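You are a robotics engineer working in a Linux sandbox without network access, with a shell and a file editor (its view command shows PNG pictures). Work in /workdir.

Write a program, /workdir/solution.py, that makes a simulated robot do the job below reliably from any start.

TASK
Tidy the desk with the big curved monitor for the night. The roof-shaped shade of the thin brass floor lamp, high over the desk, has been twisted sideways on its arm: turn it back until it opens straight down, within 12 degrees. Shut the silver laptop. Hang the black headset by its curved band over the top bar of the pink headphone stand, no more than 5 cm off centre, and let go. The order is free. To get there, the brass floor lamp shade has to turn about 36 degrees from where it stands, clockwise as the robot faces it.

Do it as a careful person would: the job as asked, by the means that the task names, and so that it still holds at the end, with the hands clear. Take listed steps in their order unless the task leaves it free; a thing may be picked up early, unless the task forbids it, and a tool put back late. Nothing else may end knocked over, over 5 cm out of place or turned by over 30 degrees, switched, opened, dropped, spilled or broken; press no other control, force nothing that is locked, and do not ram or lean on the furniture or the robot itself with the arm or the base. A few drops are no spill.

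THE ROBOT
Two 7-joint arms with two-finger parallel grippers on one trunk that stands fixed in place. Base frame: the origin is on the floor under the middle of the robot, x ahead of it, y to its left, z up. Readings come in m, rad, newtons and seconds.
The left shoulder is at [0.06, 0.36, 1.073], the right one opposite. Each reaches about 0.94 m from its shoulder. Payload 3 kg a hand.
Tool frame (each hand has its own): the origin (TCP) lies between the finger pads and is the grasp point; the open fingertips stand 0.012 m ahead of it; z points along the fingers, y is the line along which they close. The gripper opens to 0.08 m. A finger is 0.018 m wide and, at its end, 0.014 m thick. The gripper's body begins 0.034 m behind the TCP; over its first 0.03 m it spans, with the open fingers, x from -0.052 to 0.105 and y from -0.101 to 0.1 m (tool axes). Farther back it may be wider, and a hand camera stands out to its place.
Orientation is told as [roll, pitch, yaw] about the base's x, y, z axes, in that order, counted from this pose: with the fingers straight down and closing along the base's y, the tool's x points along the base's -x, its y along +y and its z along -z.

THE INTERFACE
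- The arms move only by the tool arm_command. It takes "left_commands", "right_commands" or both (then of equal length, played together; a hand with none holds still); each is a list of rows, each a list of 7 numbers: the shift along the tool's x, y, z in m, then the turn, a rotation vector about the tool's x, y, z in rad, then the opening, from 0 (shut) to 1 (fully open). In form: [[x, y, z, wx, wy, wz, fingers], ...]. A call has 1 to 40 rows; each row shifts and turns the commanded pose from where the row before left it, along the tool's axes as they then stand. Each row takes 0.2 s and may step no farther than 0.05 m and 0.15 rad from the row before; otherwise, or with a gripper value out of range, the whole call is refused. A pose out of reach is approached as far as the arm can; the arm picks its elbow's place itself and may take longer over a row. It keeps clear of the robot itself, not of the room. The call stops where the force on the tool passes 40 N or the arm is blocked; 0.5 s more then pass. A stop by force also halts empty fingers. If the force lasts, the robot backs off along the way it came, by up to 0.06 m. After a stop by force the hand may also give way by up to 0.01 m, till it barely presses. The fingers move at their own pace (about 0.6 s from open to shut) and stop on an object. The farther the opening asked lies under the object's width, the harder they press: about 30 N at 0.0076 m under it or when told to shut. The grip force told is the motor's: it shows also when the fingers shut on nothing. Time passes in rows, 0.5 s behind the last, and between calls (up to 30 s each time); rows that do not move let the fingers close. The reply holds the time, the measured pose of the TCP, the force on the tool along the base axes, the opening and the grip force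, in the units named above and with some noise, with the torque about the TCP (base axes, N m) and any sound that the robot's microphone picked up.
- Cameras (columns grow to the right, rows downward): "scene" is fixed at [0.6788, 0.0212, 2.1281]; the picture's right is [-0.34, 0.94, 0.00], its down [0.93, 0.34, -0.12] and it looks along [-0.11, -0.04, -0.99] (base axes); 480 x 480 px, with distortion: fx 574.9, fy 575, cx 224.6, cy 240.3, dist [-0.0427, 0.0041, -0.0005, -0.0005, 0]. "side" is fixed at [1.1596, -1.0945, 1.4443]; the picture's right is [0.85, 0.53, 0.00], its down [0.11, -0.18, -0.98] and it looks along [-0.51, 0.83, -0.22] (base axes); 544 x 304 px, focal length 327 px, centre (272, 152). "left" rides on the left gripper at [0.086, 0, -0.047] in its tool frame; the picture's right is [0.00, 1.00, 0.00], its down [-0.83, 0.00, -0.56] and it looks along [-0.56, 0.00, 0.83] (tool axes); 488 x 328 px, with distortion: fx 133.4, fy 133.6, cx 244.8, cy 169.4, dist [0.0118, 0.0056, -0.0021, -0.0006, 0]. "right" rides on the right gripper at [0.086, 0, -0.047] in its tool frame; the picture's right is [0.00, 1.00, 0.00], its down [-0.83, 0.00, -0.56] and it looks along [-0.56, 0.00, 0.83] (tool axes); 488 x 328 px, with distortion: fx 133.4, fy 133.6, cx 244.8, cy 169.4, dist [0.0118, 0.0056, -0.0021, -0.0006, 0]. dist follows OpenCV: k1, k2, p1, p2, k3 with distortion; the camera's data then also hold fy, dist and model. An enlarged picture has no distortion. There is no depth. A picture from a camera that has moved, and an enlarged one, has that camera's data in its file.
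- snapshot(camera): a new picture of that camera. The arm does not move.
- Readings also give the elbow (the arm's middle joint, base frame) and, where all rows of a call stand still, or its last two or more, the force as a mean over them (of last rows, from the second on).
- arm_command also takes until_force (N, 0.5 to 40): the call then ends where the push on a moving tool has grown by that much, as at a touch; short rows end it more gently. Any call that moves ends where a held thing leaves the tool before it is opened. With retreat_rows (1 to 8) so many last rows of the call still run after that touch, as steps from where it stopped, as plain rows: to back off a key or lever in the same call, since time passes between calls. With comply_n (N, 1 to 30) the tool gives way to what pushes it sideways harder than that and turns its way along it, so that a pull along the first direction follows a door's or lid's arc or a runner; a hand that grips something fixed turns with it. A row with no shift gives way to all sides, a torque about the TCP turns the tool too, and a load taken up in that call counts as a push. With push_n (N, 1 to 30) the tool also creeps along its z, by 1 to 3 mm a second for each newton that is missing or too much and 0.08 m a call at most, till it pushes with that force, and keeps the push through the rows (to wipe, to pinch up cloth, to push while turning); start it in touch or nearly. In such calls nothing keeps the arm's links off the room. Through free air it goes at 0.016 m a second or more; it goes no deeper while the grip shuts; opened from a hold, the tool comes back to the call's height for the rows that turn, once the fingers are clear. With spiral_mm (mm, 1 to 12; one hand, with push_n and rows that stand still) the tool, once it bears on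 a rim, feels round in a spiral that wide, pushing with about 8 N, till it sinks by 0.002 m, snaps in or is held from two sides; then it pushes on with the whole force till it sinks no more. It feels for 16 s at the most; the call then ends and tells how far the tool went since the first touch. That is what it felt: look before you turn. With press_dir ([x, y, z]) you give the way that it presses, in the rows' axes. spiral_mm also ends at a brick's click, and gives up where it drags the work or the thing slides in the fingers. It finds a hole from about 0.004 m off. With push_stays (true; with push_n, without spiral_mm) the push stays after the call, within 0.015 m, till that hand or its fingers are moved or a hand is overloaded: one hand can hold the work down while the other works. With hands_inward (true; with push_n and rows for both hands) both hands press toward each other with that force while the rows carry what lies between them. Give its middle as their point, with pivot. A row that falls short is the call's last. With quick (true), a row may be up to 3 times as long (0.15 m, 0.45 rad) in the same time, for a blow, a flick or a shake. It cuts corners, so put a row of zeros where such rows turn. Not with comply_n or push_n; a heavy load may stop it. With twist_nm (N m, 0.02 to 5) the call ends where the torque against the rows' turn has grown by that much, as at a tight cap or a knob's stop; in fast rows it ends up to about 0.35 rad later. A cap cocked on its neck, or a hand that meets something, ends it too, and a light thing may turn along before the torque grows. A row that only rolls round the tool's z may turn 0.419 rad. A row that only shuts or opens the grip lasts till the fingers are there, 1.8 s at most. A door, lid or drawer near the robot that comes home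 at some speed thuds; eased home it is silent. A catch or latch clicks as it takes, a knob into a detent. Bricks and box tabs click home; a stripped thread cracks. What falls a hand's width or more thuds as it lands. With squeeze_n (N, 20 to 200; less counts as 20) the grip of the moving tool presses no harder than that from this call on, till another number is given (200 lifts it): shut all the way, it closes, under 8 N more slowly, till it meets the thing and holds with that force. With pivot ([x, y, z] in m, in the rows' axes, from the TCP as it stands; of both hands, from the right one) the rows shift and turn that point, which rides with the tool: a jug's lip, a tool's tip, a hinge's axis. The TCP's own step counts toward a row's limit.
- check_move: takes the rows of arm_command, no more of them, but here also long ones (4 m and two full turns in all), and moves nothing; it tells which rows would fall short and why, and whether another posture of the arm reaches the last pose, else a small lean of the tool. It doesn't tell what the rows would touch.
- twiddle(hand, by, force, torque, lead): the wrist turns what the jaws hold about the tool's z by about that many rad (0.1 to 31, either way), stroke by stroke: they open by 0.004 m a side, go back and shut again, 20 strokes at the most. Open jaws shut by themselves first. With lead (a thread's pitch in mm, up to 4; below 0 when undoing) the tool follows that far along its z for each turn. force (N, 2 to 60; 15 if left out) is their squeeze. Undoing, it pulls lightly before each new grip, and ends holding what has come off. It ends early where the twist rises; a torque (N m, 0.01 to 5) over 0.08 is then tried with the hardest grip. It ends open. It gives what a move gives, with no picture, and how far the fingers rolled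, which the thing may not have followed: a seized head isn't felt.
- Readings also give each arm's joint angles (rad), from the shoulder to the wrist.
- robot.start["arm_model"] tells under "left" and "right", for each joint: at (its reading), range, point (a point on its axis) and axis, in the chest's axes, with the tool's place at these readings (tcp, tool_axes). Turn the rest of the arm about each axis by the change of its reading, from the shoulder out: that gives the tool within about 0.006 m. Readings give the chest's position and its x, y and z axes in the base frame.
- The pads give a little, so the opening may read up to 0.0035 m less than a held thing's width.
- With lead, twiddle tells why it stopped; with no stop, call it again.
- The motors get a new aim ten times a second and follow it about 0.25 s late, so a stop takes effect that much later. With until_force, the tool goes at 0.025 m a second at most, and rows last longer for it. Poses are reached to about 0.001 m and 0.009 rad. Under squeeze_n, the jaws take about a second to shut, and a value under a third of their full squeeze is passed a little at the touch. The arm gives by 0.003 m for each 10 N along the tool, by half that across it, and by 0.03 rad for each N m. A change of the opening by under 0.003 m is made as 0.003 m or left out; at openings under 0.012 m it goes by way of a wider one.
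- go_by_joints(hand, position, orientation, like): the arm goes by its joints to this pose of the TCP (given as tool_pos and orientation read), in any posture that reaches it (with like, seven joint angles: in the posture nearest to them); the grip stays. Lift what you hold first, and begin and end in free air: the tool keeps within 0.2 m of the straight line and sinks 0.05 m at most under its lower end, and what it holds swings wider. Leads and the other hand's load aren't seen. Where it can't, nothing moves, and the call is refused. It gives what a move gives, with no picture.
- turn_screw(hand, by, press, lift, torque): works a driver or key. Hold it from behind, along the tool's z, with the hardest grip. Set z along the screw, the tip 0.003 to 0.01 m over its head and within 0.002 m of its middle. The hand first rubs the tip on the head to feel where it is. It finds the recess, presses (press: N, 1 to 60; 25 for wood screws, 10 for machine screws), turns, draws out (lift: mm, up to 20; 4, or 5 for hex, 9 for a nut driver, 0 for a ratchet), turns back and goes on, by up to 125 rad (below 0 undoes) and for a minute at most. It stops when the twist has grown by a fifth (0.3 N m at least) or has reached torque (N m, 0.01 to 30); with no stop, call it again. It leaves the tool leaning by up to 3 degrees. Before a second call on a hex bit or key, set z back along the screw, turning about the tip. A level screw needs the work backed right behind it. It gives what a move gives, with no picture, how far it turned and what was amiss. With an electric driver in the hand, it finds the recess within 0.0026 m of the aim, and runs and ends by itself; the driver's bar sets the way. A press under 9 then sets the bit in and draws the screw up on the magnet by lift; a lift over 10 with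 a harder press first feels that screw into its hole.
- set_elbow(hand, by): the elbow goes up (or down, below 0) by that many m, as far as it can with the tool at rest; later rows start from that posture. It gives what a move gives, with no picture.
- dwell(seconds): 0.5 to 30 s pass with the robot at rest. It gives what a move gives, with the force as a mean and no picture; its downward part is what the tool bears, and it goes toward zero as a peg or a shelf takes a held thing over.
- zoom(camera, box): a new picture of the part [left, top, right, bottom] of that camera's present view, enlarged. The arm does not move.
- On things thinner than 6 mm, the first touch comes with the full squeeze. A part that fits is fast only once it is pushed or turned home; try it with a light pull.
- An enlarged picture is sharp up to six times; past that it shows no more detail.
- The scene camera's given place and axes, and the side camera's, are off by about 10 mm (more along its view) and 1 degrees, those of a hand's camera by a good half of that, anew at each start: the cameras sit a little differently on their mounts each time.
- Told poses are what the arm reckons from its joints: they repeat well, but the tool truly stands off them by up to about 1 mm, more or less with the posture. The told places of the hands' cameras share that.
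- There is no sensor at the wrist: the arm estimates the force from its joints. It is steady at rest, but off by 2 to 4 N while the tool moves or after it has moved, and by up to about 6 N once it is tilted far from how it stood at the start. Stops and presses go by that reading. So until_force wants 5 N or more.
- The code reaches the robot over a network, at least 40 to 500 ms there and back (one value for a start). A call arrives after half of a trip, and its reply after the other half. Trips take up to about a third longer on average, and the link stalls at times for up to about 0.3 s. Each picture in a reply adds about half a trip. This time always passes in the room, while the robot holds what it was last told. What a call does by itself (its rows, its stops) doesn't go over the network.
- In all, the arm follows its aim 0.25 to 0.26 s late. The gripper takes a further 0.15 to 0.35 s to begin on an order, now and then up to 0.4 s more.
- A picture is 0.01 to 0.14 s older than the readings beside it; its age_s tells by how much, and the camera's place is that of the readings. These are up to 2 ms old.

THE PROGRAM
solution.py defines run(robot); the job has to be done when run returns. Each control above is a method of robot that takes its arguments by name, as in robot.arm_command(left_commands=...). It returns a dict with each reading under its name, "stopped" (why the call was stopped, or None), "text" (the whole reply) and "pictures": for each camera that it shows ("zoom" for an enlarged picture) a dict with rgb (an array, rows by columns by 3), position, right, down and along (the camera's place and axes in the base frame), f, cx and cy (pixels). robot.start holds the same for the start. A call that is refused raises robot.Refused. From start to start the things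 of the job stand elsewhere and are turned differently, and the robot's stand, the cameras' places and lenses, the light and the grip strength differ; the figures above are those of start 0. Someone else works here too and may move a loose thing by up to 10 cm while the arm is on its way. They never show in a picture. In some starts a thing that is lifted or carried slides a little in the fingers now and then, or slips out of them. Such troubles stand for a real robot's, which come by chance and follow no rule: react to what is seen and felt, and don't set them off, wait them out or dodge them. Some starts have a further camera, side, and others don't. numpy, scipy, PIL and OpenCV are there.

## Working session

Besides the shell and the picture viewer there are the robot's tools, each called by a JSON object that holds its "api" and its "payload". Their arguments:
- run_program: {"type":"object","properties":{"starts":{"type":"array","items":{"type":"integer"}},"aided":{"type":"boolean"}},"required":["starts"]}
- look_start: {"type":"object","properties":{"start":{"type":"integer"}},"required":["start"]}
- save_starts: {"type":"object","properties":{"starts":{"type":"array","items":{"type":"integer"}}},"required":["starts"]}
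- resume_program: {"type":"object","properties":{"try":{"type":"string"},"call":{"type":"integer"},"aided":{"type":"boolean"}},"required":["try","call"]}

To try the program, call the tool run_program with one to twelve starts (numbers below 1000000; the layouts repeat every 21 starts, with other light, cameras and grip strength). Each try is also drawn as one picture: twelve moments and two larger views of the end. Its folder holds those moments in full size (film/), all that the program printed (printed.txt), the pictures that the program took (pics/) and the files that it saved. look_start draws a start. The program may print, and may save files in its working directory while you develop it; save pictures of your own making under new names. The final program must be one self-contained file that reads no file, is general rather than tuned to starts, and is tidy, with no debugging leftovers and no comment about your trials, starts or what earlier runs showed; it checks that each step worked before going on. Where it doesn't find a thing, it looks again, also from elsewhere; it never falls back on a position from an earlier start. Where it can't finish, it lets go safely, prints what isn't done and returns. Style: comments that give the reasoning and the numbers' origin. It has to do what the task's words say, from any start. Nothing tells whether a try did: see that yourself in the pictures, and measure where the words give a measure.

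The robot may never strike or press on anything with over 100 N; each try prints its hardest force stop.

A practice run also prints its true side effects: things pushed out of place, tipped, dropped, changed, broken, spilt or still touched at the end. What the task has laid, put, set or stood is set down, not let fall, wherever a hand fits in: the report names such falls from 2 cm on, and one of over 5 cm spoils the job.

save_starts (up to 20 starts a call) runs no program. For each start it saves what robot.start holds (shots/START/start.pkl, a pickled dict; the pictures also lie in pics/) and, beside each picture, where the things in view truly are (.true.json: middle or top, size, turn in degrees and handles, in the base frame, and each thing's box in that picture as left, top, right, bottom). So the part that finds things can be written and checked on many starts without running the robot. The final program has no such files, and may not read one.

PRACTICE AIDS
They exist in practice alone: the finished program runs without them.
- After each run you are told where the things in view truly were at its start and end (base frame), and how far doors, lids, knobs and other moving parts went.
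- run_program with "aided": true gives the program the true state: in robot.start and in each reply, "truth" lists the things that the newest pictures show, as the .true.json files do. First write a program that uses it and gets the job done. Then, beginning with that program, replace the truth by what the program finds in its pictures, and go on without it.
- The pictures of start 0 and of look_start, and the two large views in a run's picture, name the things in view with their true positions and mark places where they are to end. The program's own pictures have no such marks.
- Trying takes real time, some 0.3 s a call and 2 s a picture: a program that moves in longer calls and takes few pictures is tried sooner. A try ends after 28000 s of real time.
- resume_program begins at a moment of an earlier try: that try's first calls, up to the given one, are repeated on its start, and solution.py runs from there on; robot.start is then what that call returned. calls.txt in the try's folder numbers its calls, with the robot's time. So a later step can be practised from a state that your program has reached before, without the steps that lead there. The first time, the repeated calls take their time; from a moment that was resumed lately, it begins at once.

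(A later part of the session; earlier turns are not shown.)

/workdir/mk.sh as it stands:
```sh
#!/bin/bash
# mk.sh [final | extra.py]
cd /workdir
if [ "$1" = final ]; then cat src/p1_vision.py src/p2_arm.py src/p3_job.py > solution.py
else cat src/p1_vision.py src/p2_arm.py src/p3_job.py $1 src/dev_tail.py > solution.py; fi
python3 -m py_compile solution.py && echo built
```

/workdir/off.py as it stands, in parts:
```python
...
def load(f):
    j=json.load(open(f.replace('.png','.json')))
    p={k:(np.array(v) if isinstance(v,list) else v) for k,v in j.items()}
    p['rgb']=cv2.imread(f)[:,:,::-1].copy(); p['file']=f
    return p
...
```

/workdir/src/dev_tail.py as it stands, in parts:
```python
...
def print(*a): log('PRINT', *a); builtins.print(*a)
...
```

```bash
cd /workdir && ls shots | head -30; python3 -c "
import pickle,numpy as np
s=pickle.load(open('shots/0/start.pkl','rb'))
for h in ('left','right'):
    m=s['arm_model'][h]
    print(h, m if not isinstance(m,dict) else {k:v for k,v in m.items() if k!='joints'})
    if isinstance(m,dict) and 'joints' in m:
        for j in m['joints']: print(j)
print([k for k in s])
"; for s in 45 49 53 54; do echo == $s; cut -c1-250 runs/022_start$s/log.txt | sed -E 's/\.0\b//g; s/, / /g' | awk '/PRACTICE/{f=1} f' | grep -E "PRINT| R [0-9]|truth" | head -16; done
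```

```text
0
1
10
11
12
13
14
15
16
17
18
19
2
3
4
5
6
7
8
9
left {'at': [0.50423, -0.28431, 0.16581, 1.23499, 0.05655, 2.18672, 0.69569], 'range': [[-2.86234, 2.86234], [-1.72788, 1.72788], [-2.86234, 2.86234], [0.10472, 3.03687], [-2.86234, 2.86234], [-0.57596, 3.12414], [-3.64774, 2.07694]], 'point': [[0.06, 0.36, 0.0], [0.06, 0.36, 0.0], [-0.0176, 0.4028, 0.3033], [0.0442, 0.3532, 0.3261], [0.2453, 0.179, 0.6151], [0.2453, 0.179, 0.6151], [0.3128, 0.1227, 0.5081]], 'axis': [[0.0, 0.0, -1.0], [0.4831, 0.8756, 0.0], [0.2456, -0.1355, -0.9599], [0.6151, 0.7871, 0.0463], [-0.6265, 0.5236, -0.5774], [0.6412, 0.7674, 0.0002], [0.0002, -0.0004, 1.0]], 'slides': [False, False, False, False, False, False, False], 'tcp': [0.3128, 0.1227, 0.4081], 'tool_axes': [[-1.0, 0.0003, 0.0002], [0.0003, 1.0, 0.0004], [-0.0002, 0.0004, -1.0]]}
right {'at': [0.5243, -0.37751, 0.10751, 1.32209, 0.04869, 2.19475, 0.6531], 'range': [[-2.86234, 2.86234], [-1.72788, 1.72788], [-2.86234, 2.86234], [0.10472, 3.03687], [-2.86234, 2.86234], [-0.57596, 3.12414], [-3.64774, 2.07694]], 'point': [[0.06, -0.36, 0.0], [0.06, -0.36, 0.0], [-0.0408, -0.4183, 0.2938], [0.0208, -0.3725, 0.324], [0.2277, -0.2092, 0.6151], [0.2277, -0.2092, 0.6151], [0.2976, -0.1557, 0.5081]], 'axis': [[0.0, 0.0, 1.0], [-0.5006, 0.8657, 0.0], [-0.319, -0.1845, 0.9296], [-0.5841, 0.8107, -0.0396], [0.6449, 0.4931, 0.584], [-0.6074, 0.7944, 0.0], [-0.0003, -0.0002, -1.0]], 'slides': [False, False, False, False, False, False, False], 'tcp': [0.2976, -0.1558, 0.4081], 'tool_axes': [[-1.0, 0.0003, 0.0003], [0.0003, 1.0, -0.0002], [-0.0003, -0.0002, -1.0]]}
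['stopped', 'text', 'time', 'left_tool_pos', 'left_orientation', 'left_contact_force', 'left_moment', 'left_finger_gap', 'left_grasp_force', 'left_joint angles', 'left_elbow', 'right_tool_pos', 'right_orientation', 'right_contact_force', 'right_moment', 'right_finger_gap', 'right_grasp_force', 'right_joint angles', 'right_elbow', 'chest position', 'chest axes', 'pictures', 'arm_model']
== 45
PRINT Hanging the headset: PRACTICE DROP t=1.59 at [-0.009 -0.081  0.072] yaw -0 roll -6 -> [0.414 0.068 0.807] tilt 22
  #56 R 17 {} t 111.5 [0.3499 -0.0379 0.868] [0 -38 91] F [-1.4 -0.6 0] gap 0.06 q [2.4 -0.7 -1.7 2.8 0.9 -0.2 -1.9] E [0.27 -0.43 1.31]  
  #57 R 24 {'until_force': 8} t 116.9 [0.3487 0.0363 0.7736] [-0 -38 91] F [-1 -0.6 -0.2] gap 0.06 q [2.9 -1.1 -2 2.5 0.8 -0.5 -2] E [0.37 -0.37 1.18]  
  #58 R 1 {'squeeze_n': 20} t 118.9 [0.3488 0.0362 0.7738] [-1 -38 91] F [-0.8 -0.5 -0.2] gap 0.0342 q [2.9 -1.1 -2 2.5 0.7 -0.5 -2] E [0.37 -0.37 1.18]  
    truth headset [0.413 0.068 0.807] -> [0.408 -0.009 0.807] -88 32
  #59 R 40 {'until_force': 15} t 127.5 [0.3439 -0.047 0.7804] [2 -20 91] F [0.5 1.1 1.2] gap 0.0342 q [2.9 -1 -1.9 2.4 1.6 -0.6 -2.7] E [0.35 -0.36 1.23]  
    truth headset [0.408 -0.009 0.807] -> [0.402 -0.057 0.807] -89 27
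  #60 R 32 {'until_force': 15} t 133.2 [0.3385 -0.0941 0.7758] [1 -14 91] F [-2 1.1 -2.1] gap 0.0345 q [2.9 -0.9 -2 2.5 1.7 -0.5 -2.7] E [0.33 -0.36 1.25] stopped in row 26 (right hand): the force on the tool changed by as muc
  #61 R 1 {} t 134.6 [0.3388 -0.0939 0.7762] [2 -14 91] F [-0.8 0 0.3] gap 0.0504 q [2.8 -0.9 -2 2.5 1.7 -0.5 -2.7] E [0.33 -0.36 1.25]  
    truth headset [0.401 -0.058 0.806] -> [0.401 -0.064 0.807] -89 22
  #62 R 8 {} t 136.8 [0.3425 -0.125 0.9003] [2 -14 91] F [1 -0.5 0.5] gap 0.0504 q [2.5 -0.5 -1.8 2.4 2.7 -0.6 -3.7] E [0.24 -0.38 1.34]  ['right hand out of reach approached as far as the arm can: row 8 (row 8: joint 6 7 at i
  #63 R 14 {} t 138.1 [0.3413 -0.1311 0.9069] [2 -14 89] F [0 -1.7 0.9] gap 0.0801 q [2.5 -0.5 -1.8 2.4 2.7 -0.6 -3.7] E [0.23 -0.39 1.35]  ['right hand out of reach approached as far as the arm can: row 1 (row 1: joint 6 7 at
  #64 R 14 {} t 138.9 [0.3397 -0.1357 0.9142] [1 -14 88] F [-0.7 -1.2 0.7] gap 0.0801 q [2.4 -0.4 -1.7 2.4 2.7 -0.6 -3.6] E [0.22 -0.39 1.35]  ['right hand out of reach approached as far as the arm can: row 1 (row 1: joint 6 7 a
  #67 R 14 {} t 139.9 [0.3388 -0.1391 0.918] [1 -14 87] F [-0.9 -0.3 0.7] gap 0.0801 q [2.4 -0.4 -1.7 2.4 2.7 -0.6 -3.6] E [0.22 -0.4 1.36]  ['right hand out of reach approached as far as the arm can: row 1 (row 1: joint 6 7 at 
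  #75 R 13 {} t 151.5 [0.337 -0.1492 0.9346] [-0 -15 83] F [-1.2 -1.5 -1] gap 0.0801 q [2.2 -0.4 -1.5 2.4 2.8 -0.6 -3.6] E [0.19 -0.4 1.37]  ['right hand out of reach approached as far as the arm can: row 1 (row 1: joint 6 7 a
  #76 R 13 {} t 152.2 [0.3362 -0.1523 0.9376] [0 -15 82] F [-0.9 -1.4 -1.1] gap 0.0801 q [2.2 -0.4 -1.5 2.4 2.8 -0.6 -3.6] E [0.19 -0.4 1.37]  ['right hand out of reach approached as far as the arm can: row 1 (row 1: joint 6 7 a
== 49
PRINT Hanging the headset: PRACTICE DROP t=1.58 at [-0.009 -0.082  0.072] yaw -0 roll -15 -> [0.413 0.013 0.807] tilt 23
  #57 R 16 {} t 112.7 [0.3539 -0.0958 0.8694] [0 -38 94] F [-0.5 -1.1 -1.1] gap 0.0601 q [2.1 -0.6 -1.5 2.8 0.9 0 -2.1] E [0.22 -0.46 1.34]  
  #58 R 1 {} t 113.5 [0.3569 -0.0974 0.8673] [0 -38 94] F [-0.3 -0.5 -0.1] gap 0.0601 q [2.1 -0.6 -1.6 2.8 0.9 0 -2.1] E [0.22 -0.46 1.34]  
  #59 R 24 {'until_force': 8} t 118.9 [0.3513 -0.0242 0.7726] [-0 -38 95] F [-0.3 -0.3 -1.7] gap 0.0601 q [2.7 -1 -2 2.6 0.8 -0.4 -2.1] E [0.35 -0.42 1.2]  
  #60 R 1 {'squeeze_n': 20} t 121 [0.3513 -0.0243 0.7727] [-0 -38 95] F [-0.2 -0.2 -1.6] gap 0.034 q [2.7 -1 -2 2.6 0.8 -0.4 -2.1] E [0.35 -0.42 1.2]  
    truth headset [0.413 0.013 0.807] -> [0.419 -0.062 0.802] 96 42
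  #61 R 40 {'until_force': 15} t 129.6 [0.3588 -0.1117 0.7815] [-1 -11 96] F [0.5 0.6 -2.8] gap 0.034 q [2.9 -0.8 -2 2.4 1.8 -0.6 -3] E [0.33 -0.36 1.26]  
    truth headset [0.419 -0.062 0.802] -> [0.416 -0.127 0.805] 96 38
  #62 R 32 {'until_force': 15} t 136.6 [0.3575 -0.1756 0.7772] [-2 -4 98] F [-1.2 2.8 8.3] gap 0.034 q [2.8 -0.7 -2.1 2.5 1.8 -0.6 -2.9] E [0.31 -0.36 1.29]  
    truth headset [0.416 -0.127 0.805] -> [0.399 -0.051 0.751] -76 102
  #63 R 1 {} t 138.2 [0.3576 -0.1757 0.7773] [-2 -4 98] F [-0.6 0.8 -0.4] gap 0.0502 q [2.8 -0.7 -2.1 2.5 1.8 -0.6 -2.9] E [0.31 -0.36 1.28]  
  #64 R 8 {} t 140.3 [0.3541 -0.1831 0.8765] [-3 -3 98] F [-0.6 0.7 -0.5] gap 0.0502 q [2.7 -0.4 -2 2.4 2.5 -0.6 -3.6] E [0.22 -0.36 1.36]  ['right hand out of reach approached as far as the arm can: row 6 (row 6: joint 6 7 at
  #65 R 14 {} t 141.6 [0.3519 -0.1864 0.8833] [-3 -3 96] F [-0.3 2.3 -2] gap 0.0799 q [2.6 -0.3 -1.9 2.4 2.5 -0.6 -3.6] E [0.22 -0.36 1.36]  ['right hand out of reach approached as far as the arm can: row 1 (row 1: joint 6 7 a
  #66 R 14 {} t 142.5 [0.3502 -0.1912 0.8896] [-3 -4 94] F [-1 0.6 -0.9] gap 0.0799 q [2.5 -0.3 -1.9 2.5 2.6 -0.6 -3.7] E [0.21 -0.36 1.36]  ['right hand out of reach approached as far as the arm can: row 1 (row 1: joint 6 7 a
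  #69 R 13 {} t 143.6 [0.3482 -0.1959 0.8962] [-4 -4 92] F [-0.2 1.6 -1.2] gap 0.0799 q [2.5 -0.3 -1.8 2.5 2.6 -0.6 -3.7] E [0.2 -0.37 1.37]  ['right hand out of reach approached as far as the arm can: row 1 (row 1: joint 6 7 at
  #77 R 13 {} t 155.8 [0.3461 -0.1999 0.9034] [-4 -4 90] F [-0.5 0.3 0.7] gap 0.0799 q [2.4 -0.3 -1.7 2.5 2.6 -0.6 -3.7] E [0.19 -0.37 1.37]  ['right hand out of reach approached as far as the arm can: row 1 (row 1: joint 6 7 at
== 53
PRINT Hanging the headset: PRACTICE DROP t=1.64 at [-0.007 -0.076  0.072] yaw 0 roll -8 -> [0.466 0.122 0.808] tilt 21
  #57 R 18 {} t 115.4 [0.4019 0.0154 0.8659] [0 -38 90] F [0.6 -0.2 0.7] gap 0.06 q [2.7 -0.6 -2 2.6 0.1 -0.1 -1.2] E [0.29 -0.39 1.3]  
  #58 R 1 {} t 116.3 [0.4034 0.0185 0.868] [-0 -38 91] F [1.6 -1.2 -0.5] gap 0.06 q [2.7 -0.6 -2 2.6 0.1 -0.1 -1.2] E [0.29 -0.39 1.3]  
  #59 R 24 {'until_force': 8} t 123.8 [0.4027 0.0929 0.7739] [0 -38 91] F [-0.2 -0.8 -0.3] gap 0.06 q [2.7 -1.4 -2.1 2.1 -1.9 0.4 0.2] E [0.38 -0.44 1.08]  
  #60 R 1 {'squeeze_n': 20} t 125.5 [0.4026 0.0924 0.7741] [-0 -39 91] F [-0.8 -2.2 -0.2] gap 0.0341 q [2.7 -1.4 -2.1 2.1 -1.9 0.4 0.2] E [0.38 -0.44 1.07]  
    truth headset [0.467 0.12 0.808] -> [0.452 0.048 0.792] 89 56
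  #61 R 40 {'until_force': 15} t 134.2 [0.3861 0.0057 0.7804] [0 3 89] F [1.3 3.1 -0.7] gap 0.034 q [2.7 -1.1 -2 2.3 -1.4 1 0.1] E [0.36 -0.4 1.19]  
    truth headset [0.452 0.048 0.792] -> [0.434 -0.045 0.754] -92 98
  #62 R 40 {'until_force': 15} t 142.9 [0.3676 -0.0815 0.7746] [0 45 88] F [1.7 0.9 -0.8] gap 0.034 q [2.9 -1.4 -1.8 2.1 -1.4 2.1 0.3] E [0.39 -0.37 1.09]  
    truth headset [0.434 -0.045 0.754] -> [0.434 -0.036 0.748] -92 104
  #63 R 1 {} t 144.2 [0.3676 -0.0815 0.7746] [0 45 88] F [1.4 0.8 0.3] gap 0.05 q [2.9 -1.4 -1.8 2.1 -1.4 2.1 0.3] E [0.39 -0.37 1.09]  
  #64 R 8 {} t 145.2 [0.3684 -0.0627 0.7953] [0 45 88] F [2.2 -0.9 -2.3] gap 0.05 q [2.9 -1.7 -1.7 2 -1.5 2.3 0.3] E [0.38 -0.37 1.02]  ['right hand out of reach approached as far as the arm can: row 2 (row 2: joint 1 2 at its
  #65 R 17 {} t 149.3 [0.3 -0.421 1.3498] [0 0 0] F [-0.5 1.5 -0.3] gap 0.08 q [1.6 -1.3 -0.4 1.9 -0.6 2.4 1] E [0.11 -0.65 1.22]  
PRINT Hanging the headset: the hand has no room to reach the band
  #98 R 16 {} t 249.2 [0.371 -0.0849 0.8969] [-0 -0 88] F [0 0.4 0.5] gap 0.06 q [2.2 -1.4 -1.5 2.6 -1.4 1.5 0.1] E [0.31 -0.56 1.12]  
  #99 R 1 {} t 250.1 [0.3687 -0.0835 0.8976] [-0 -0 88] F [1.5 0.2 0.2] gap 0.06 q [2.2 -1.4 -1.5 2.6 -1.4 1.5 0.1] E [0.31 -0.56 1.12]  
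== 54
PRINT Hanging the headset: PRACTICE DROP t=1.55 at [-0.01  -0.085  0.072] yaw 0 roll -16 -> [0.412 0.061 0.807] tilt 23
  #56 R 17 {} t 122.7 [0.3457 -0.0435 0.8697] [-0 -38 89] F [-0.8 1.1 0.1] gap 0.06 q [2.1 0.1 -1.2 2.7 1.8 0.5 -2.4] E [0.1 -0.27 1.38]  
  #57 R 25 {'until_force': 8} t 129.2 [0.3471 0.0312 0.7747] [0 -38 89] F [-0.5 -1.9 -0.4] gap 0.06 q [1.8 0.7 -0.9 2.4 2.2 0.8 -2.4] E [0.06 -0.12 1.29]  
  #58 R 1 {'squeeze_n': 20} t 132.7 [0.3469 0.0313 0.7747] [0 -38 89] F [-1.2 -0.8 -0.2] gap 0.0342 q [1.8 0.7 -0.9 2.4 2.1 0.8 -2.4] E [0.06 -0.11 1.29]  
    truth headset [0.412 0.061 0.807] -> [0.419 -0.014 0.797] 94 48
  #59 R 40 {'until_force': 15} t 141.4 [0.3584 -0.0611 0.782] [-1 7 95] F [-1.9 3.9 6.1] gap 0.0339 q [2.1 0.8 -1.1 2.5 1.1 0.7 -1.6] E [-0.01 -0.1 1.26]  
    truth headset [0.419 -0.014 0.797] -> [0.421 -0.08 0.764] 102 87
    truth silver laptop [0.56 -0.275 0.726] -> [0.567 -0.282 0.726] -120 0
  #60 R 32 {'until_force': 15} t 148.6 [0.366 -0.1362 0.7761] [0 43 100] F [-3.9 4.7 -0.2] gap 0.0342 q [2.2 1.2 -1.1 2.4 0.7 1 -1.3] E [-0.06 -0.07 1.16]  
    truth headset [0.421 -0.08 0.764] -> [0.418 -0.065 0.748] -78 104
  #61 R 1 {} t 150.5 [0.3655 -0.1361 0.7762] [0 43 100] F [-0.6 0.9 0.7] gap 0.0502 q [2.2 1.2 -1.1 2.4 0.7 1 -1.3] E [-0.06 -0.07 1.16]  
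  #62 R 8 {} t 152.8 [0.3517 -0.0358 0.8857] [0 43 99] F [0.6 -1 -0.4] gap 0.0502 q [2.3 1.1 -1.3 2.2 0.5 1.3 -1.2] E [-0.08 -0.09 1.2]  
  #63 R 16 {} t 157.5 [0.2998 -0.4178 1.351] [-0 0 0] F [0.6 -0.2 -0.1] gap 0.08 q [2.1 0.9 -2.8 2 0.3 2 -0.7] E [-0.02 -0.17 1.33]  
PRINT Hanging the headset: the hand has no room to reach the band
  #96 R 15 {} t 260.1 [0.3628 -0.1263 0.8991] [-0 0 102] F [-0.1 -0.6 0.2] gap 0.06 q [2.5 0.9 -1.7 2.7 1.1 1 -1.9] E [-0.08 -0.14 1.28]  
  #97 R 24 {'until_force': 8} t 265.6 [0.3626 -0.1269 0.7799] [-0 0 102] F [-1.1 0.3 0.4] gap 0.06 q [2.1 0.9 -1.2 2.6 1.5 0.8 -2.1] E [-0.02 -0.09 1.24]  
```

View /workdir/runs/022_start44/film.png

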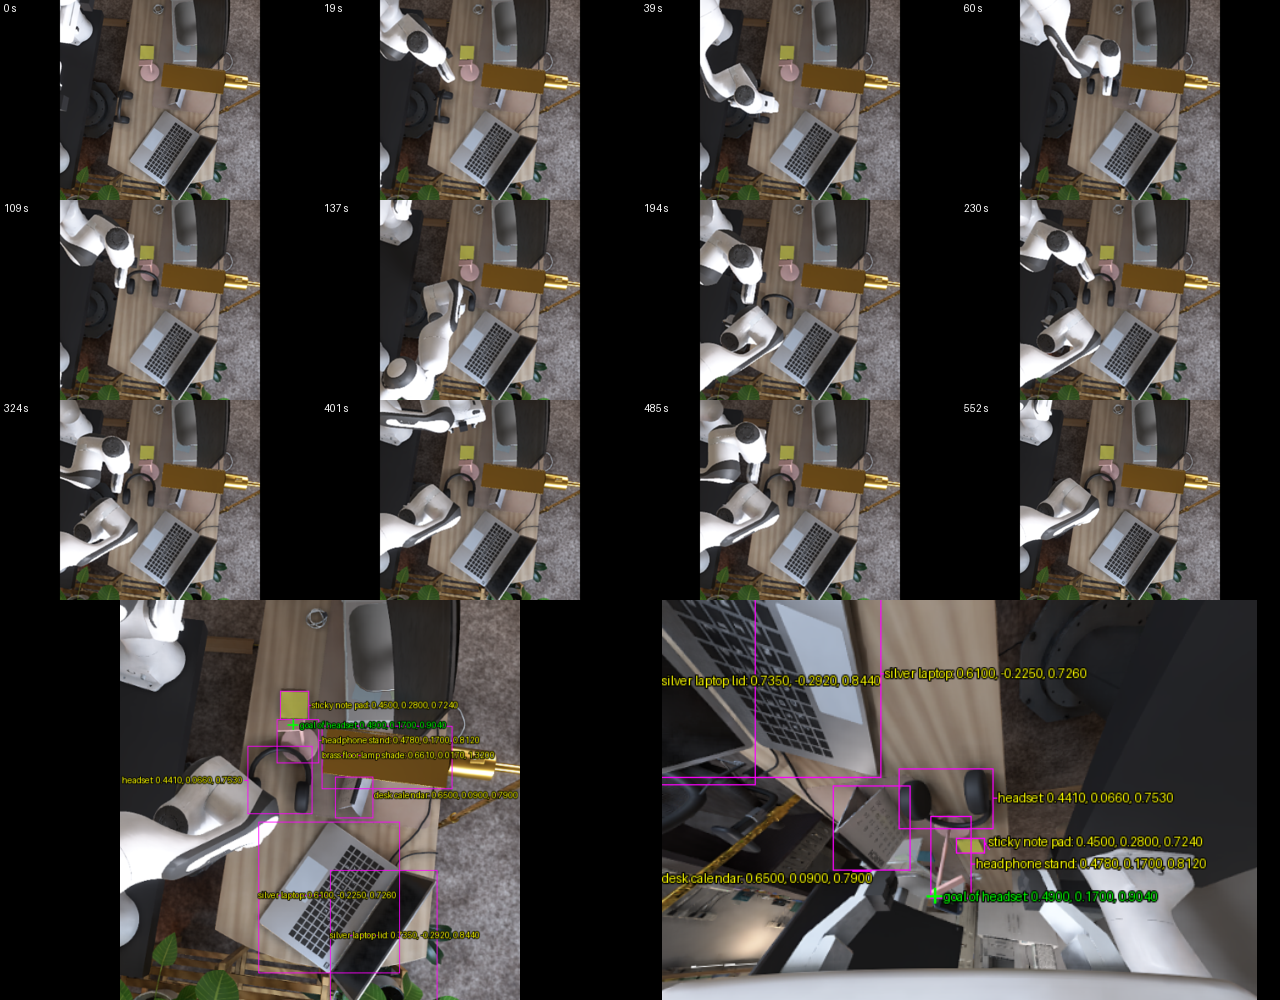

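```bash
cd /workdir && ./mk.sh final && cut -c1-230 runs/016_start32/log.txt | sed -E 's/\.0\b//g; s/, / /g' | grep -E "PRINT| R [0-9]|truth" | head -24
```

```text
built
  #2 R 6 {} t 168.8 [0.2999 -0.4193 1.3499] [0 -45 0] F [-2.3 1.2 1.4] gap 0.08 q [0.4 -1.4 -0.2 2.5 -0.4 1.3 0.2] E [-0.21 -0.5 1.19]  
  #6 R 6 {} t 173.9 [0.3002 -0.4207 1.3507] [0 0 -0] F [1.5 1.6 0.9] gap 0.08 q [0.4 -0.9 -0.3 2 -0.2 2 0.2] E [-0.11 -0.46 1.33]  
  #23 R 18 {} t 228.4 [0.3725 0.0312 0.8968] [0 -2 90] F [0.1 1.7 0.7] gap 0.06 q [1.1 0.1 -0.2 2.4 0.1 0.6 -0.8] E [0.13 -0.26 1.37]  
  #24 R 24 {'until_force': 8} t 234 [0.3725 0.0379 0.7764] [-0 -2 90] F [0.4 1.3 1] gap 0.06 q [1.1 0.5 -0.1 2.4 0.2 0.3 -0.9] E [0.18 -0.18 1.32]  
  #25 R 1 {'squeeze_n': 20} t 236.6 [0.3725 0.0378 0.7764] [-0 -2 90] F [0.5 1.4 1] gap 0.034 q [1.1 0.5 -0.1 2.4 0.2 0.3 -0.9] E [0.18 -0.18 1.32]  
    truth headset [0.437 0.088 0.753] -> [0.432 -0.05 0.757] -94 104
  #26 R 32 {'until_force': 15} t 243.8 [0.3672 -0.0976 0.7854] [1 2 89] F [0.4 2.1 -1.3] gap 0.034 q [1 0.3 -0.2 2.7 0.2 0.2 -1] E [0.17 -0.23 1.35]  
    truth headset [0.432 -0.05 0.757] -> [0.43 -0.047 0.748] -90 104
  #27 R 1 {} t 245.3 [0.3672 -0.0975 0.7855] [1 2 89] F [0.5 1.8 0.8] gap 0.05 q [1 0.3 -0.2 2.7 0.2 0.2 -1] E [0.17 -0.23 1.35]  
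  #28 R 8 {} t 247.7 [0.3702 -0.0922 0.9359] [1 2 89] F [-0.7 1.2 -1.3] gap 0.05 q [1 -0.2 -0.3 2.6 -0.1 0.7 -0.8] E [0.09 -0.36 1.4]  
  #29 R 14 {} t 251.4 [0.3013 -0.4203 1.3508] [0 0 0] F [-0.3 1.5 -0.1] gap 0.08 q [0.4 -0.9 -0.3 2 -0.2 2 0.1] E [-0.11 -0.45 1.34]  
    truth headset [0.429 -0.048 0.748] -> [0.429 -0.081 0.824] 89 26
    truth headset [0.43 -0.08 0.824] -> [0.43 -0.08 0.806] 89 25
    truth headset [0.43 -0.082 0.806] -> [0.429 -0.117 0.813] 89 1
    truth headset [0.429 -0.116 0.813] -> [0.428 -0.139 0.828] 88 12
    truth headset [0.428 -0.139 0.828] -> [0.441 0.06 0.798] 90 46
    truth headset [0.441 0.06 0.798] -> [0.432 0.11 0.753] -82 101
    truth headphone stand [0.478 0.17 0.812] -> [0.482 0.178 0.812] -89 1
PRINT Hanging the headset: the left hand was stopped: stopped in row 11 (left hand): the held thing left the tool; the commanded pose is now the measured one
  #86 R 18 {} t 405.8 [0.369 0.0512 0.8968] [0 -1 94] F [0.1 1.6 1] gap 0.06 q [1 0.2 -0.1 2.4 0.1 0.6 -0.8] E [0.14 -0.25 1.37]  
  #87 R 24 {'until_force': 8} t 411.4 [0.3712 0.0542 0.7766] [0 -1 94] F [0 0.3 -0.3] gap 0.06 q [1 0.5 -0 2.3 0.1 0.3 -0.8] E [0.18 -0.18 1.31]  
  #88 R 1 {'squeeze_n': 20} t 414.1 [0.3712 0.0541 0.7767] [0 -1 94] F [0.1 0.2 -0.4] gap 0.034 q [1 0.5 -0 2.3 0.1 0.3 -0.8] E [0.18 -0.18 1.31]  
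    truth headset [0.432 0.11 0.753] -> [0.439 -0.04 0.754] -94 104
  #89 R 32 {'until_force': 15} t 421.3 [0.3753 -0.0898 0.7827] [1 1 90] F [-0.9 1.7 -2] gap 0.034 q [0.8 0.3 -0.1 2.6 0.1 0.2 -0.9] E [0.18 -0.24 1.35]  
```

{"api": "run_program", "payload": {"starts": [56,57,58,59]}}

```text
start 56: the program ran to its end; ended at 209 s after 119 calls; force stops 0; side effects: none; picture: runs/023_start56/film.png
truly, at the start (base frame, m): brass floor lamp shade middle [0.711, 0.067, 1.32], turned to -36.0 degrees (shut -40.0, open 40.0); silver laptop lid middle [0.786, -0.242, 0.844], turned to 104.1 degrees (shut 0.0, open 130.0); headset middle [0.424, 0.063, 0.813], turned -4.0 degrees; headphone stand middle [0.528, 0.22, 0.812], turned -90.0 degrees
truly, at the end (base frame, m): brass floor lamp shade middle [0.71, 0.062, 1.322], turned to -0.5 degrees (shut -40.0, open 40.0); silver laptop lid middle [0.66, -0.175, 0.739], turned to -0.0 degrees (shut 0.0, open 130.0); headset middle [0.538, 0.219, 0.828], turned 90.0 degrees; headphone stand middle [0.528, 0.22, 0.812], turned -90.0 degrees
truly, parts that move: brass floor lamp shade turns from -40 (shut) to 40 (open) degrees: -36 at the start, -36.1 to -0.5 on the way, -0.5 at the end; silver laptop lid turns from 0 (shut) to 130 (open) degrees: 104.1 at the start, -0 to 104.1 on the way, -0 at the end; brass floor lamp switch turns from -12 (shut) to 12 (open) degrees: -12 at the start, -12 to -12 on the way, -12 at the end; silver laptop power button slides from 0 (shut) to 2 (open) mm: -0 at the start, -0 to -0 on the way, -0 at the end; mist diffuser lid turns from 0 (shut) to 100 (open) degrees: -0 at the start, -0 to -0 on the way, -0 at the end; mist diffuser mist button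 slides from 0 (shut) to 2 (open) mm: -0 at the start, -0 to -0 on the way, -0 at the end
Done.

start 57: the program ran to its end; ended at 252 s after 119 calls; force stops 0; side effects: none; picture: runs/023_start57/film.png
truly, at the start (base frame, m): brass floor lamp shade middle [0.711, 0.017, 1.32], turned to -36.0 degrees (shut -40.0, open 40.0); silver laptop lid middle [0.785, -0.292, 0.844], turned to 104.1 degrees (shut 0.0, open 130.0); headset middle [0.5, -0.01, 0.813], turned 180.0 degrees; headphone stand middle [0.528, 0.17, 0.812], turned -90.0 degrees
truly, at the end (base frame, m): brass floor lamp shade middle [0.71, 0.011, 1.322], turned to -0.9 degrees (shut -40.0, open 40.0); silver laptop lid middle [0.66, -0.225, 0.739], turned to -0.0 degrees (shut 0.0, open 130.0); headset middle [0.538, 0.169, 0.828], turned -90.0 degrees; headphone stand middle [0.528, 0.17, 0.812], turned -90.0 degrees
truly, parts that move: brass floor lamp shade turns from -40 (shut) to 40 (open) degrees: -36 at the start, -36.2 to -0.9 on the way, -0.9 at the end; silver laptop lid turns from 0 (shut) to 130 (open) degrees: 104.1 at the start, -0 to 104.1 on the way, -0 at the end; brass floor lamp switch turns from -12 (shut) to 12 (open) degrees: -12 at the start, -12 to -12 on the way, -12 at the end; silver laptop power button slides from 0 (shut) to 2 (open) mm: -0 at the start, -0 to -0 on the way, -0 at the end; mist diffuser lid turns from 0 (shut) to 100 (open) degrees: -0 at the start, -0 to -0 on the way, -0 at the end; mist diffuser mist button slides from 0 (shut) to 2 (open) mm: -0 at the start, -0 to -0 on the way, -0 at the end
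Done.

start 58: the program ran to its end; ended at 251 s after 120 calls; force stops 0; side effects: none; picture: runs/023_start58/film.png
truly, at the start (base frame, m): brass floor lamp shade middle [0.661, 0.017, 1.32], turned to -36.0 degrees (shut -40.0, open 40.0); silver laptop lid middle [0.735, -0.292, 0.844], turned to 104.1 degrees (shut 0.0, open 130.0); headset middle [0.45, -0.01, 0.813], turned 180.0 degrees; headphone stand middle [0.478, 0.17, 0.812], turned -90.0 degrees
truly, at the end (base frame, m): brass floor lamp shade middle [0.66, 0.011, 1.322], turned to -0.4 degrees (shut -40.0, open 40.0); silver laptop lid middle [0.61, -0.225, 0.739], turned to -0.0 degrees (shut 0.0, open 130.0); headset middle [0.489, 0.17, 0.828], turned -90.0 degrees; headphone stand middle [0.478, 0.17, 0.812], turned -90.0 degrees
truly, parts that move: brass floor lamp shade turns from -40 (shut) to 40 (open) degrees: -36 at the start, -36.2 to -0.4 on the way, -0.4 at the end; silver laptop lid turns from 0 (shut) to 130 (open) degrees: 104.1 at the start, -0 to 104.1 on the way, -0 at the end; brass floor lamp switch turns from -12 (shut) to 12 (open) degrees: -12 at the start, -12 to -12 on the way, -12 at the end; silver laptop power button slides from 0 (shut) to 2 (open) mm: -0 at the start, -0 to -0 on the way, -0 at the end; mist diffuser lid turns from 0 (shut) to 100 (open) degrees: -0 at the start, -0 to -0 on the way, -0 at the end; mist diffuser mist button slides from 0 (shut) to 2 (open) mm: -0 at the start, -0 to -0 on the way, -0 at the end
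Done.

start 59: the program ran to its end; ended at 287 s after 158 calls; force stops 0; side effects: headset tipped; picture: runs/023_start59/film.png
truly, at the start (base frame, m): brass floor lamp shade middle [0.711, 0.017, 1.32], turned to -36.0 degrees (shut -40.0, open 40.0); silver laptop lid middle [0.785, -0.292, 0.844], turned to 104.1 degrees (shut 0.0, open 130.0); headset middle [0.5, -0.01, 0.813], turned 180.0 degrees; headphone stand middle [0.528, 0.17, 0.812], turned -90.0 degrees
truly, at the end (base frame, m): brass floor lamp shade middle [0.7, 0.047, 1.323], turned to 1.4 degrees (shut -40.0, open 40.0); silver laptop lid middle [0.66, -0.225, 0.747], turned to 4.2 degrees (shut 0.0, open 130.0); headset middle [0.574, 0.002, 0.753], turned -7.0 degrees; headphone stand middle [0.528, 0.17, 0.812], turned -90.0 degrees
truly, parts that move: brass floor lamp shade turns from -40 (shut) to 40 (open) degrees: -36 at the start, -36.8 to 1.5 on the way, 1.4 at the end; silver laptop lid turns from 0 (shut) to 130 (open) degrees: 104.1 at the start, 3.7 to 104.1 on the way, 4.2 at the end; brass floor lamp switch turns from -12 (shut) to 12 (open) degrees: -12 at the start, -12 to -12 on the way, -12 at the end; silver laptop power button slides from 0 (shut) to 2 (open) mm: -0 at the start, -0 to -0 on the way, -0 at the end; mist diffuser lid turns from 0 (shut) to 100 (open) degrees: -0 at the start, -0 to -0 on the way, -0 at the end; mist diffuser mist button slides from 0 (shut) to 2 (open) mm: -0 at the start, -0 to -0 on the way, -0 at the end
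Hanging the headset: the headset is no longer where it was
Hanging the headset: something bars the way to the band
Hanging the headset: the left hand was stopped: stopped in row 5 (left hand): the arm was blocked (hand on something outside); the commanded pose is now the measured one
Hanging the headset: the left hand was stopped: stopped in row 2 (left hand): the arm was blocked (hand on something outside); the commanded pose is now the measured one
Hanging the headset: the left hand was stopped: stopped in row 2 (left hand): the arm was blocked (hand on something outside); the commanded pose is now the measured one
Hanging the headset: the left hand was stopped: stopped in row 2 (left hand): the arm was blocked (hand on something outside); the commanded pose is now the measured one
Hanging the headset: the left hand was stopped: stopped in row 2 (left hand): the arm was blocked (hand on something outside); the commanded pose is now the measured one
Hanging the headset: the left hand was stopped: stopped in row 2 (left hand): the arm was blocked (hand on something outside); the commanded pose is now the measured one
Shutting the laptop: the lid is still 5 degrees open
Shutting the laptop: the lid is still 5 degrees open
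Shutting the laptop: the lid is still 5 degrees open
Shutting the laptop: the lid is still 5 degrees open
Shutting the laptop: the lid is still 5 degrees open
Shutting the laptop: the lid is still 5 degrees open
Shutting the laptop: the lid is still 5 degrees open
Shutting the laptop: the lid is still 5 degrees open
Not done: Hanging the headset; Shutting the laptop
```

View /workdir/runs/023_start59/film.png

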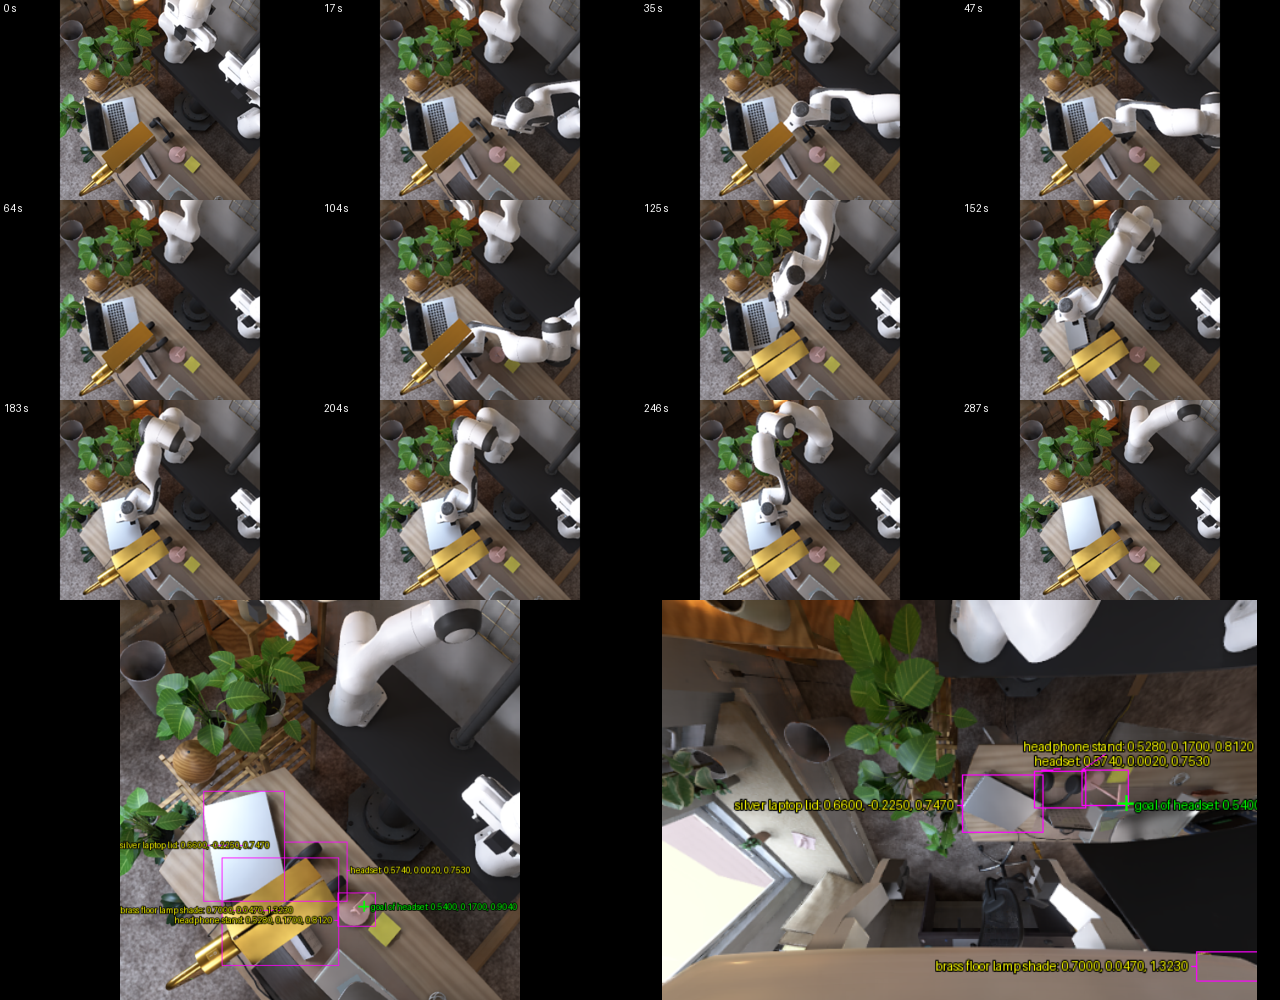

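```bash
cd /workdir && head -c 6000 runs/023_start59/calls.txt; ls runs/023_start59/pics | head -60
```

```text
1 1.6 s arm_command
2 3.7 s arm_command
3 5.5 s arm_command
4 7.2 s arm_command
5 7.3 s zoom
6 7.4 s zoom
7 9.2 s arm_command
8 11.1 s arm_command
9 13.2 s zoom
10 13.3 s zoom
11 17.1 s arm_command
12 17.1 s zoom
13 18.7 s arm_command
14 18.8 s zoom
15 21.2 s arm_command
16 21.2 s zoom
17 23.8 s arm_command
18 23.8 s zoom
19 23.9 s zoom
20 29.5 s arm_command
21 29.6 s zoom
22 32.0 s arm_command
23 32.0 s zoom
24 34.5 s arm_command
25 34.6 s zoom
26 35.9 s arm_command
27 35.9 s zoom
28 39.1 s arm_command
29 41.3 s arm_command
30 41.3 s zoom
31 43.8 s arm_command
32 43.8 s zoom
33 44.9 s arm_command
34 46.2 s arm_command
35 47.3 s arm_command
36 48.5 s arm_command
37 49.9 s arm_command
38 53.2 s arm_command
39 53.3 s zoom
40 53.4 s zoom
41 57.2 s arm_command
42 57.3 s zoom
43 58.9 s arm_command
44 58.9 s zoom
45 61.3 s arm_command
46 61.4 s zoom
47 63.9 s arm_command
48 64.0 s zoom
49 64.1 s zoom
50 90.0 s arm_command
51 90.1 s zoom
52 92.5 s arm_command
53 92.5 s zoom
54 95.2 s arm_command
55 95.3 s zoom
56 97.3 s arm_command
57 97.4 s zoom
58 104.1 s arm_command
59 105.2 s arm_command
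60 107.4 s arm_command
61 108.8 s arm_command
62 109.7 s arm_command
63 110.5 s arm_command
64 111.4 s arm_command
65 112.2 s arm_command
66 113.2 s arm_command
67 116.1 s arm_command
68 116.2 s zoom
69 116.3 s zoom
70 124.5 s arm_command
71 124.6 s zoom
72 126.0 s arm_command
73 126.0 s zoom
74 127.7 s arm_command
75 127.7 s zoom
76 130.3 s arm_command
77 130.4 s zoom
78 133.0 s arm_command
79 134.2 s arm_command
80 135.4 s arm_command
81 144.0 s arm_command
82 147.0 s arm_command
83 149.0 s arm_command
84 150.2 s arm_command
85 152.1 s arm_command
86 156.1 s arm_command
87 158.9 s arm_command
88 160.1 s arm_command
89 161.9 s arm_command
90 161.9 s zoom
91 164.1 s arm_command
92 164.2 s zoom
93 167.5 s arm_command
94 171.5 s arm_command
95 174.3 s arm_command
96 175.7 s arm_command
97 177.5 s arm_command
98 177.5 s zoom
99 180.1 s arm_command
100 180.1 s zoom
101 183.5 s arm_command
102 187.4 s arm_command
103 190.1 s arm_command
104 191.3 s arm_command
105 193.1 s arm_command
106 193.2 s zoom
107 195.4 s arm_command
108 195.4 s zoom
109 198.7 s arm_command
110 203.8 s arm_command
111 204.9 s arm_command
112 206.7 s arm_command
113 206.8 s zoom
114 209.0 s arm_command
115 209.0 s zoom
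116 212.3 s arm_command
117 217.8 s arm_command
118 219.2 s arm_command
119 221.0 s arm_command
120 221.0 s zoom
121 223.2 s arm_command
122 223.3 s zoom
123 226.6 s arm_command
124 231.9 s arm_command
125 233.1 s arm_command
126 234.8 s arm_command
127 234.9 s zoom
128 237.1 s arm_command
129 237.2 s zoom
130 240.5 s arm_command
131 245.9 s arm_command
132 247.0 s arm_command
133 248.9 s arm_command
134 249.0 s zoom
135 251.3 s arm_command
136 251.3 s zoom
137 254.6 s arm_command
138 258.6 s arm_command
139 261.3 s arm_command
140 262.4 s arm_command
141 264.2 s arm_command
142 264.3 s zoom
143 266.5 s arm_command
144 266.5 s zoom
145 269.4 s arm_command
146 271.2 s arm_command
147 273.0 s arm_command
148 273.0 s zoom
149 273.1 s zoom
150 274.9 s arm_command
151 276.7 s arm_command
152 280.8 s arm_command
153 280.9 s zoom
154 282.7 s arm_command
155 282.8 s zoom
156 284.2 s arm_command
157 284.2 s zoom
158 286.8 s arm_command
000_left.json
000_left.png
000_right.json
000_right.png
000_scene.json
000_scene.png
000_side.json
000_side.png
006_zoom.json
006_zoom.png
007_zoom.json
007_zoom.png
011_zoom.json
011_zoom.png
012_zoom.json
012_zoom.png
015_zoom.json
015_zoom.png
017_zoom.json
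017_zoom.png
019_zoom.json
019_zoom.png
022_zoom.json
022_zoom.png
023_zoom.json
023_zoom.png
026_zoom.json
026_zoom.png
028_zoom.json
028_zoom.png
031_zoom.json
031_zoom.png
033_zoom.json
033_zoom.png
037_zoom.json
037_zoom.png
039_zoom.json
039_zoom.png
048_zoom.json
048_zoom.png
049_zoom.json
049_zoom.png
051_zoom.json
051_zoom.png
054_zoom.json
054_zoom.png
056_zoom.json
056_zoom.png
059_zoom.json
059_zoom.png
060_zoom.json
060_zoom.png
063_zoom.json
063_zoom.png
065_zoom.json
065_zoom.png
068_zoom.json
068_zoom.png
070_zoom.json
070_zoom.png
```

```bash
cd /workdir && ./mk.sh
```

```text
built
```

{"api": "run_program", "payload": {"starts": [59], "aided": true}}

```text
start 59: the program ran to its end; ended at 208 s after 119 calls; force stops 0; side effects: none; picture: runs/024_start59/film.png
truly, at the start (base frame, m): brass floor lamp shade middle [0.711, 0.017, 1.32], turned to -36.0 degrees (shut -40.0, open 40.0); silver laptop lid middle [0.785, -0.292, 0.844], turned to 104.1 degrees (shut 0.0, open 130.0); headset middle [0.5, -0.01, 0.813], turned 180.0 degrees; headphone stand middle [0.528, 0.17, 0.812], turned -90.0 degrees
truly, at the end (base frame, m): brass floor lamp shade middle [0.709, 0.008, 1.322], turned to -0.5 degrees (shut -40.0, open 40.0); silver laptop lid middle [0.66, -0.225, 0.739], turned to -0.0 degrees (shut 0.0, open 130.0); headset middle [0.538, 0.169, 0.828], turned -91.0 degrees; headphone stand middle [0.527, 0.17, 0.812], turned -90.0 degrees
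truly, parts that move: brass floor lamp shade turns from -40 (shut) to 40 (open) degrees: -36 at the start, -36.5 to -0.5 on the way, -0.5 at the end; silver laptop lid turns from 0 (shut) to 130 (open) degrees: 104.1 at the start, -0 to 104.2 on the way, -0 at the end; brass floor lamp switch turns from -12 (shut) to 12 (open) degrees: -12 at the start, -12 to -12 on the way, -12 at the end; silver laptop power button slides from 0 (shut) to 2 (open) mm: -0 at the start, -0 to -0 on the way, -0 at the end; mist diffuser lid turns from 0 (shut) to 100 (open) degrees: -0 at the start, -0 to -0 on the way, -0 at the end; mist diffuser mist button slides from 0 (shut) to 2 (open) mm: -0 at the start, -0 to -0 on the way, -0 at the end
Done.
```

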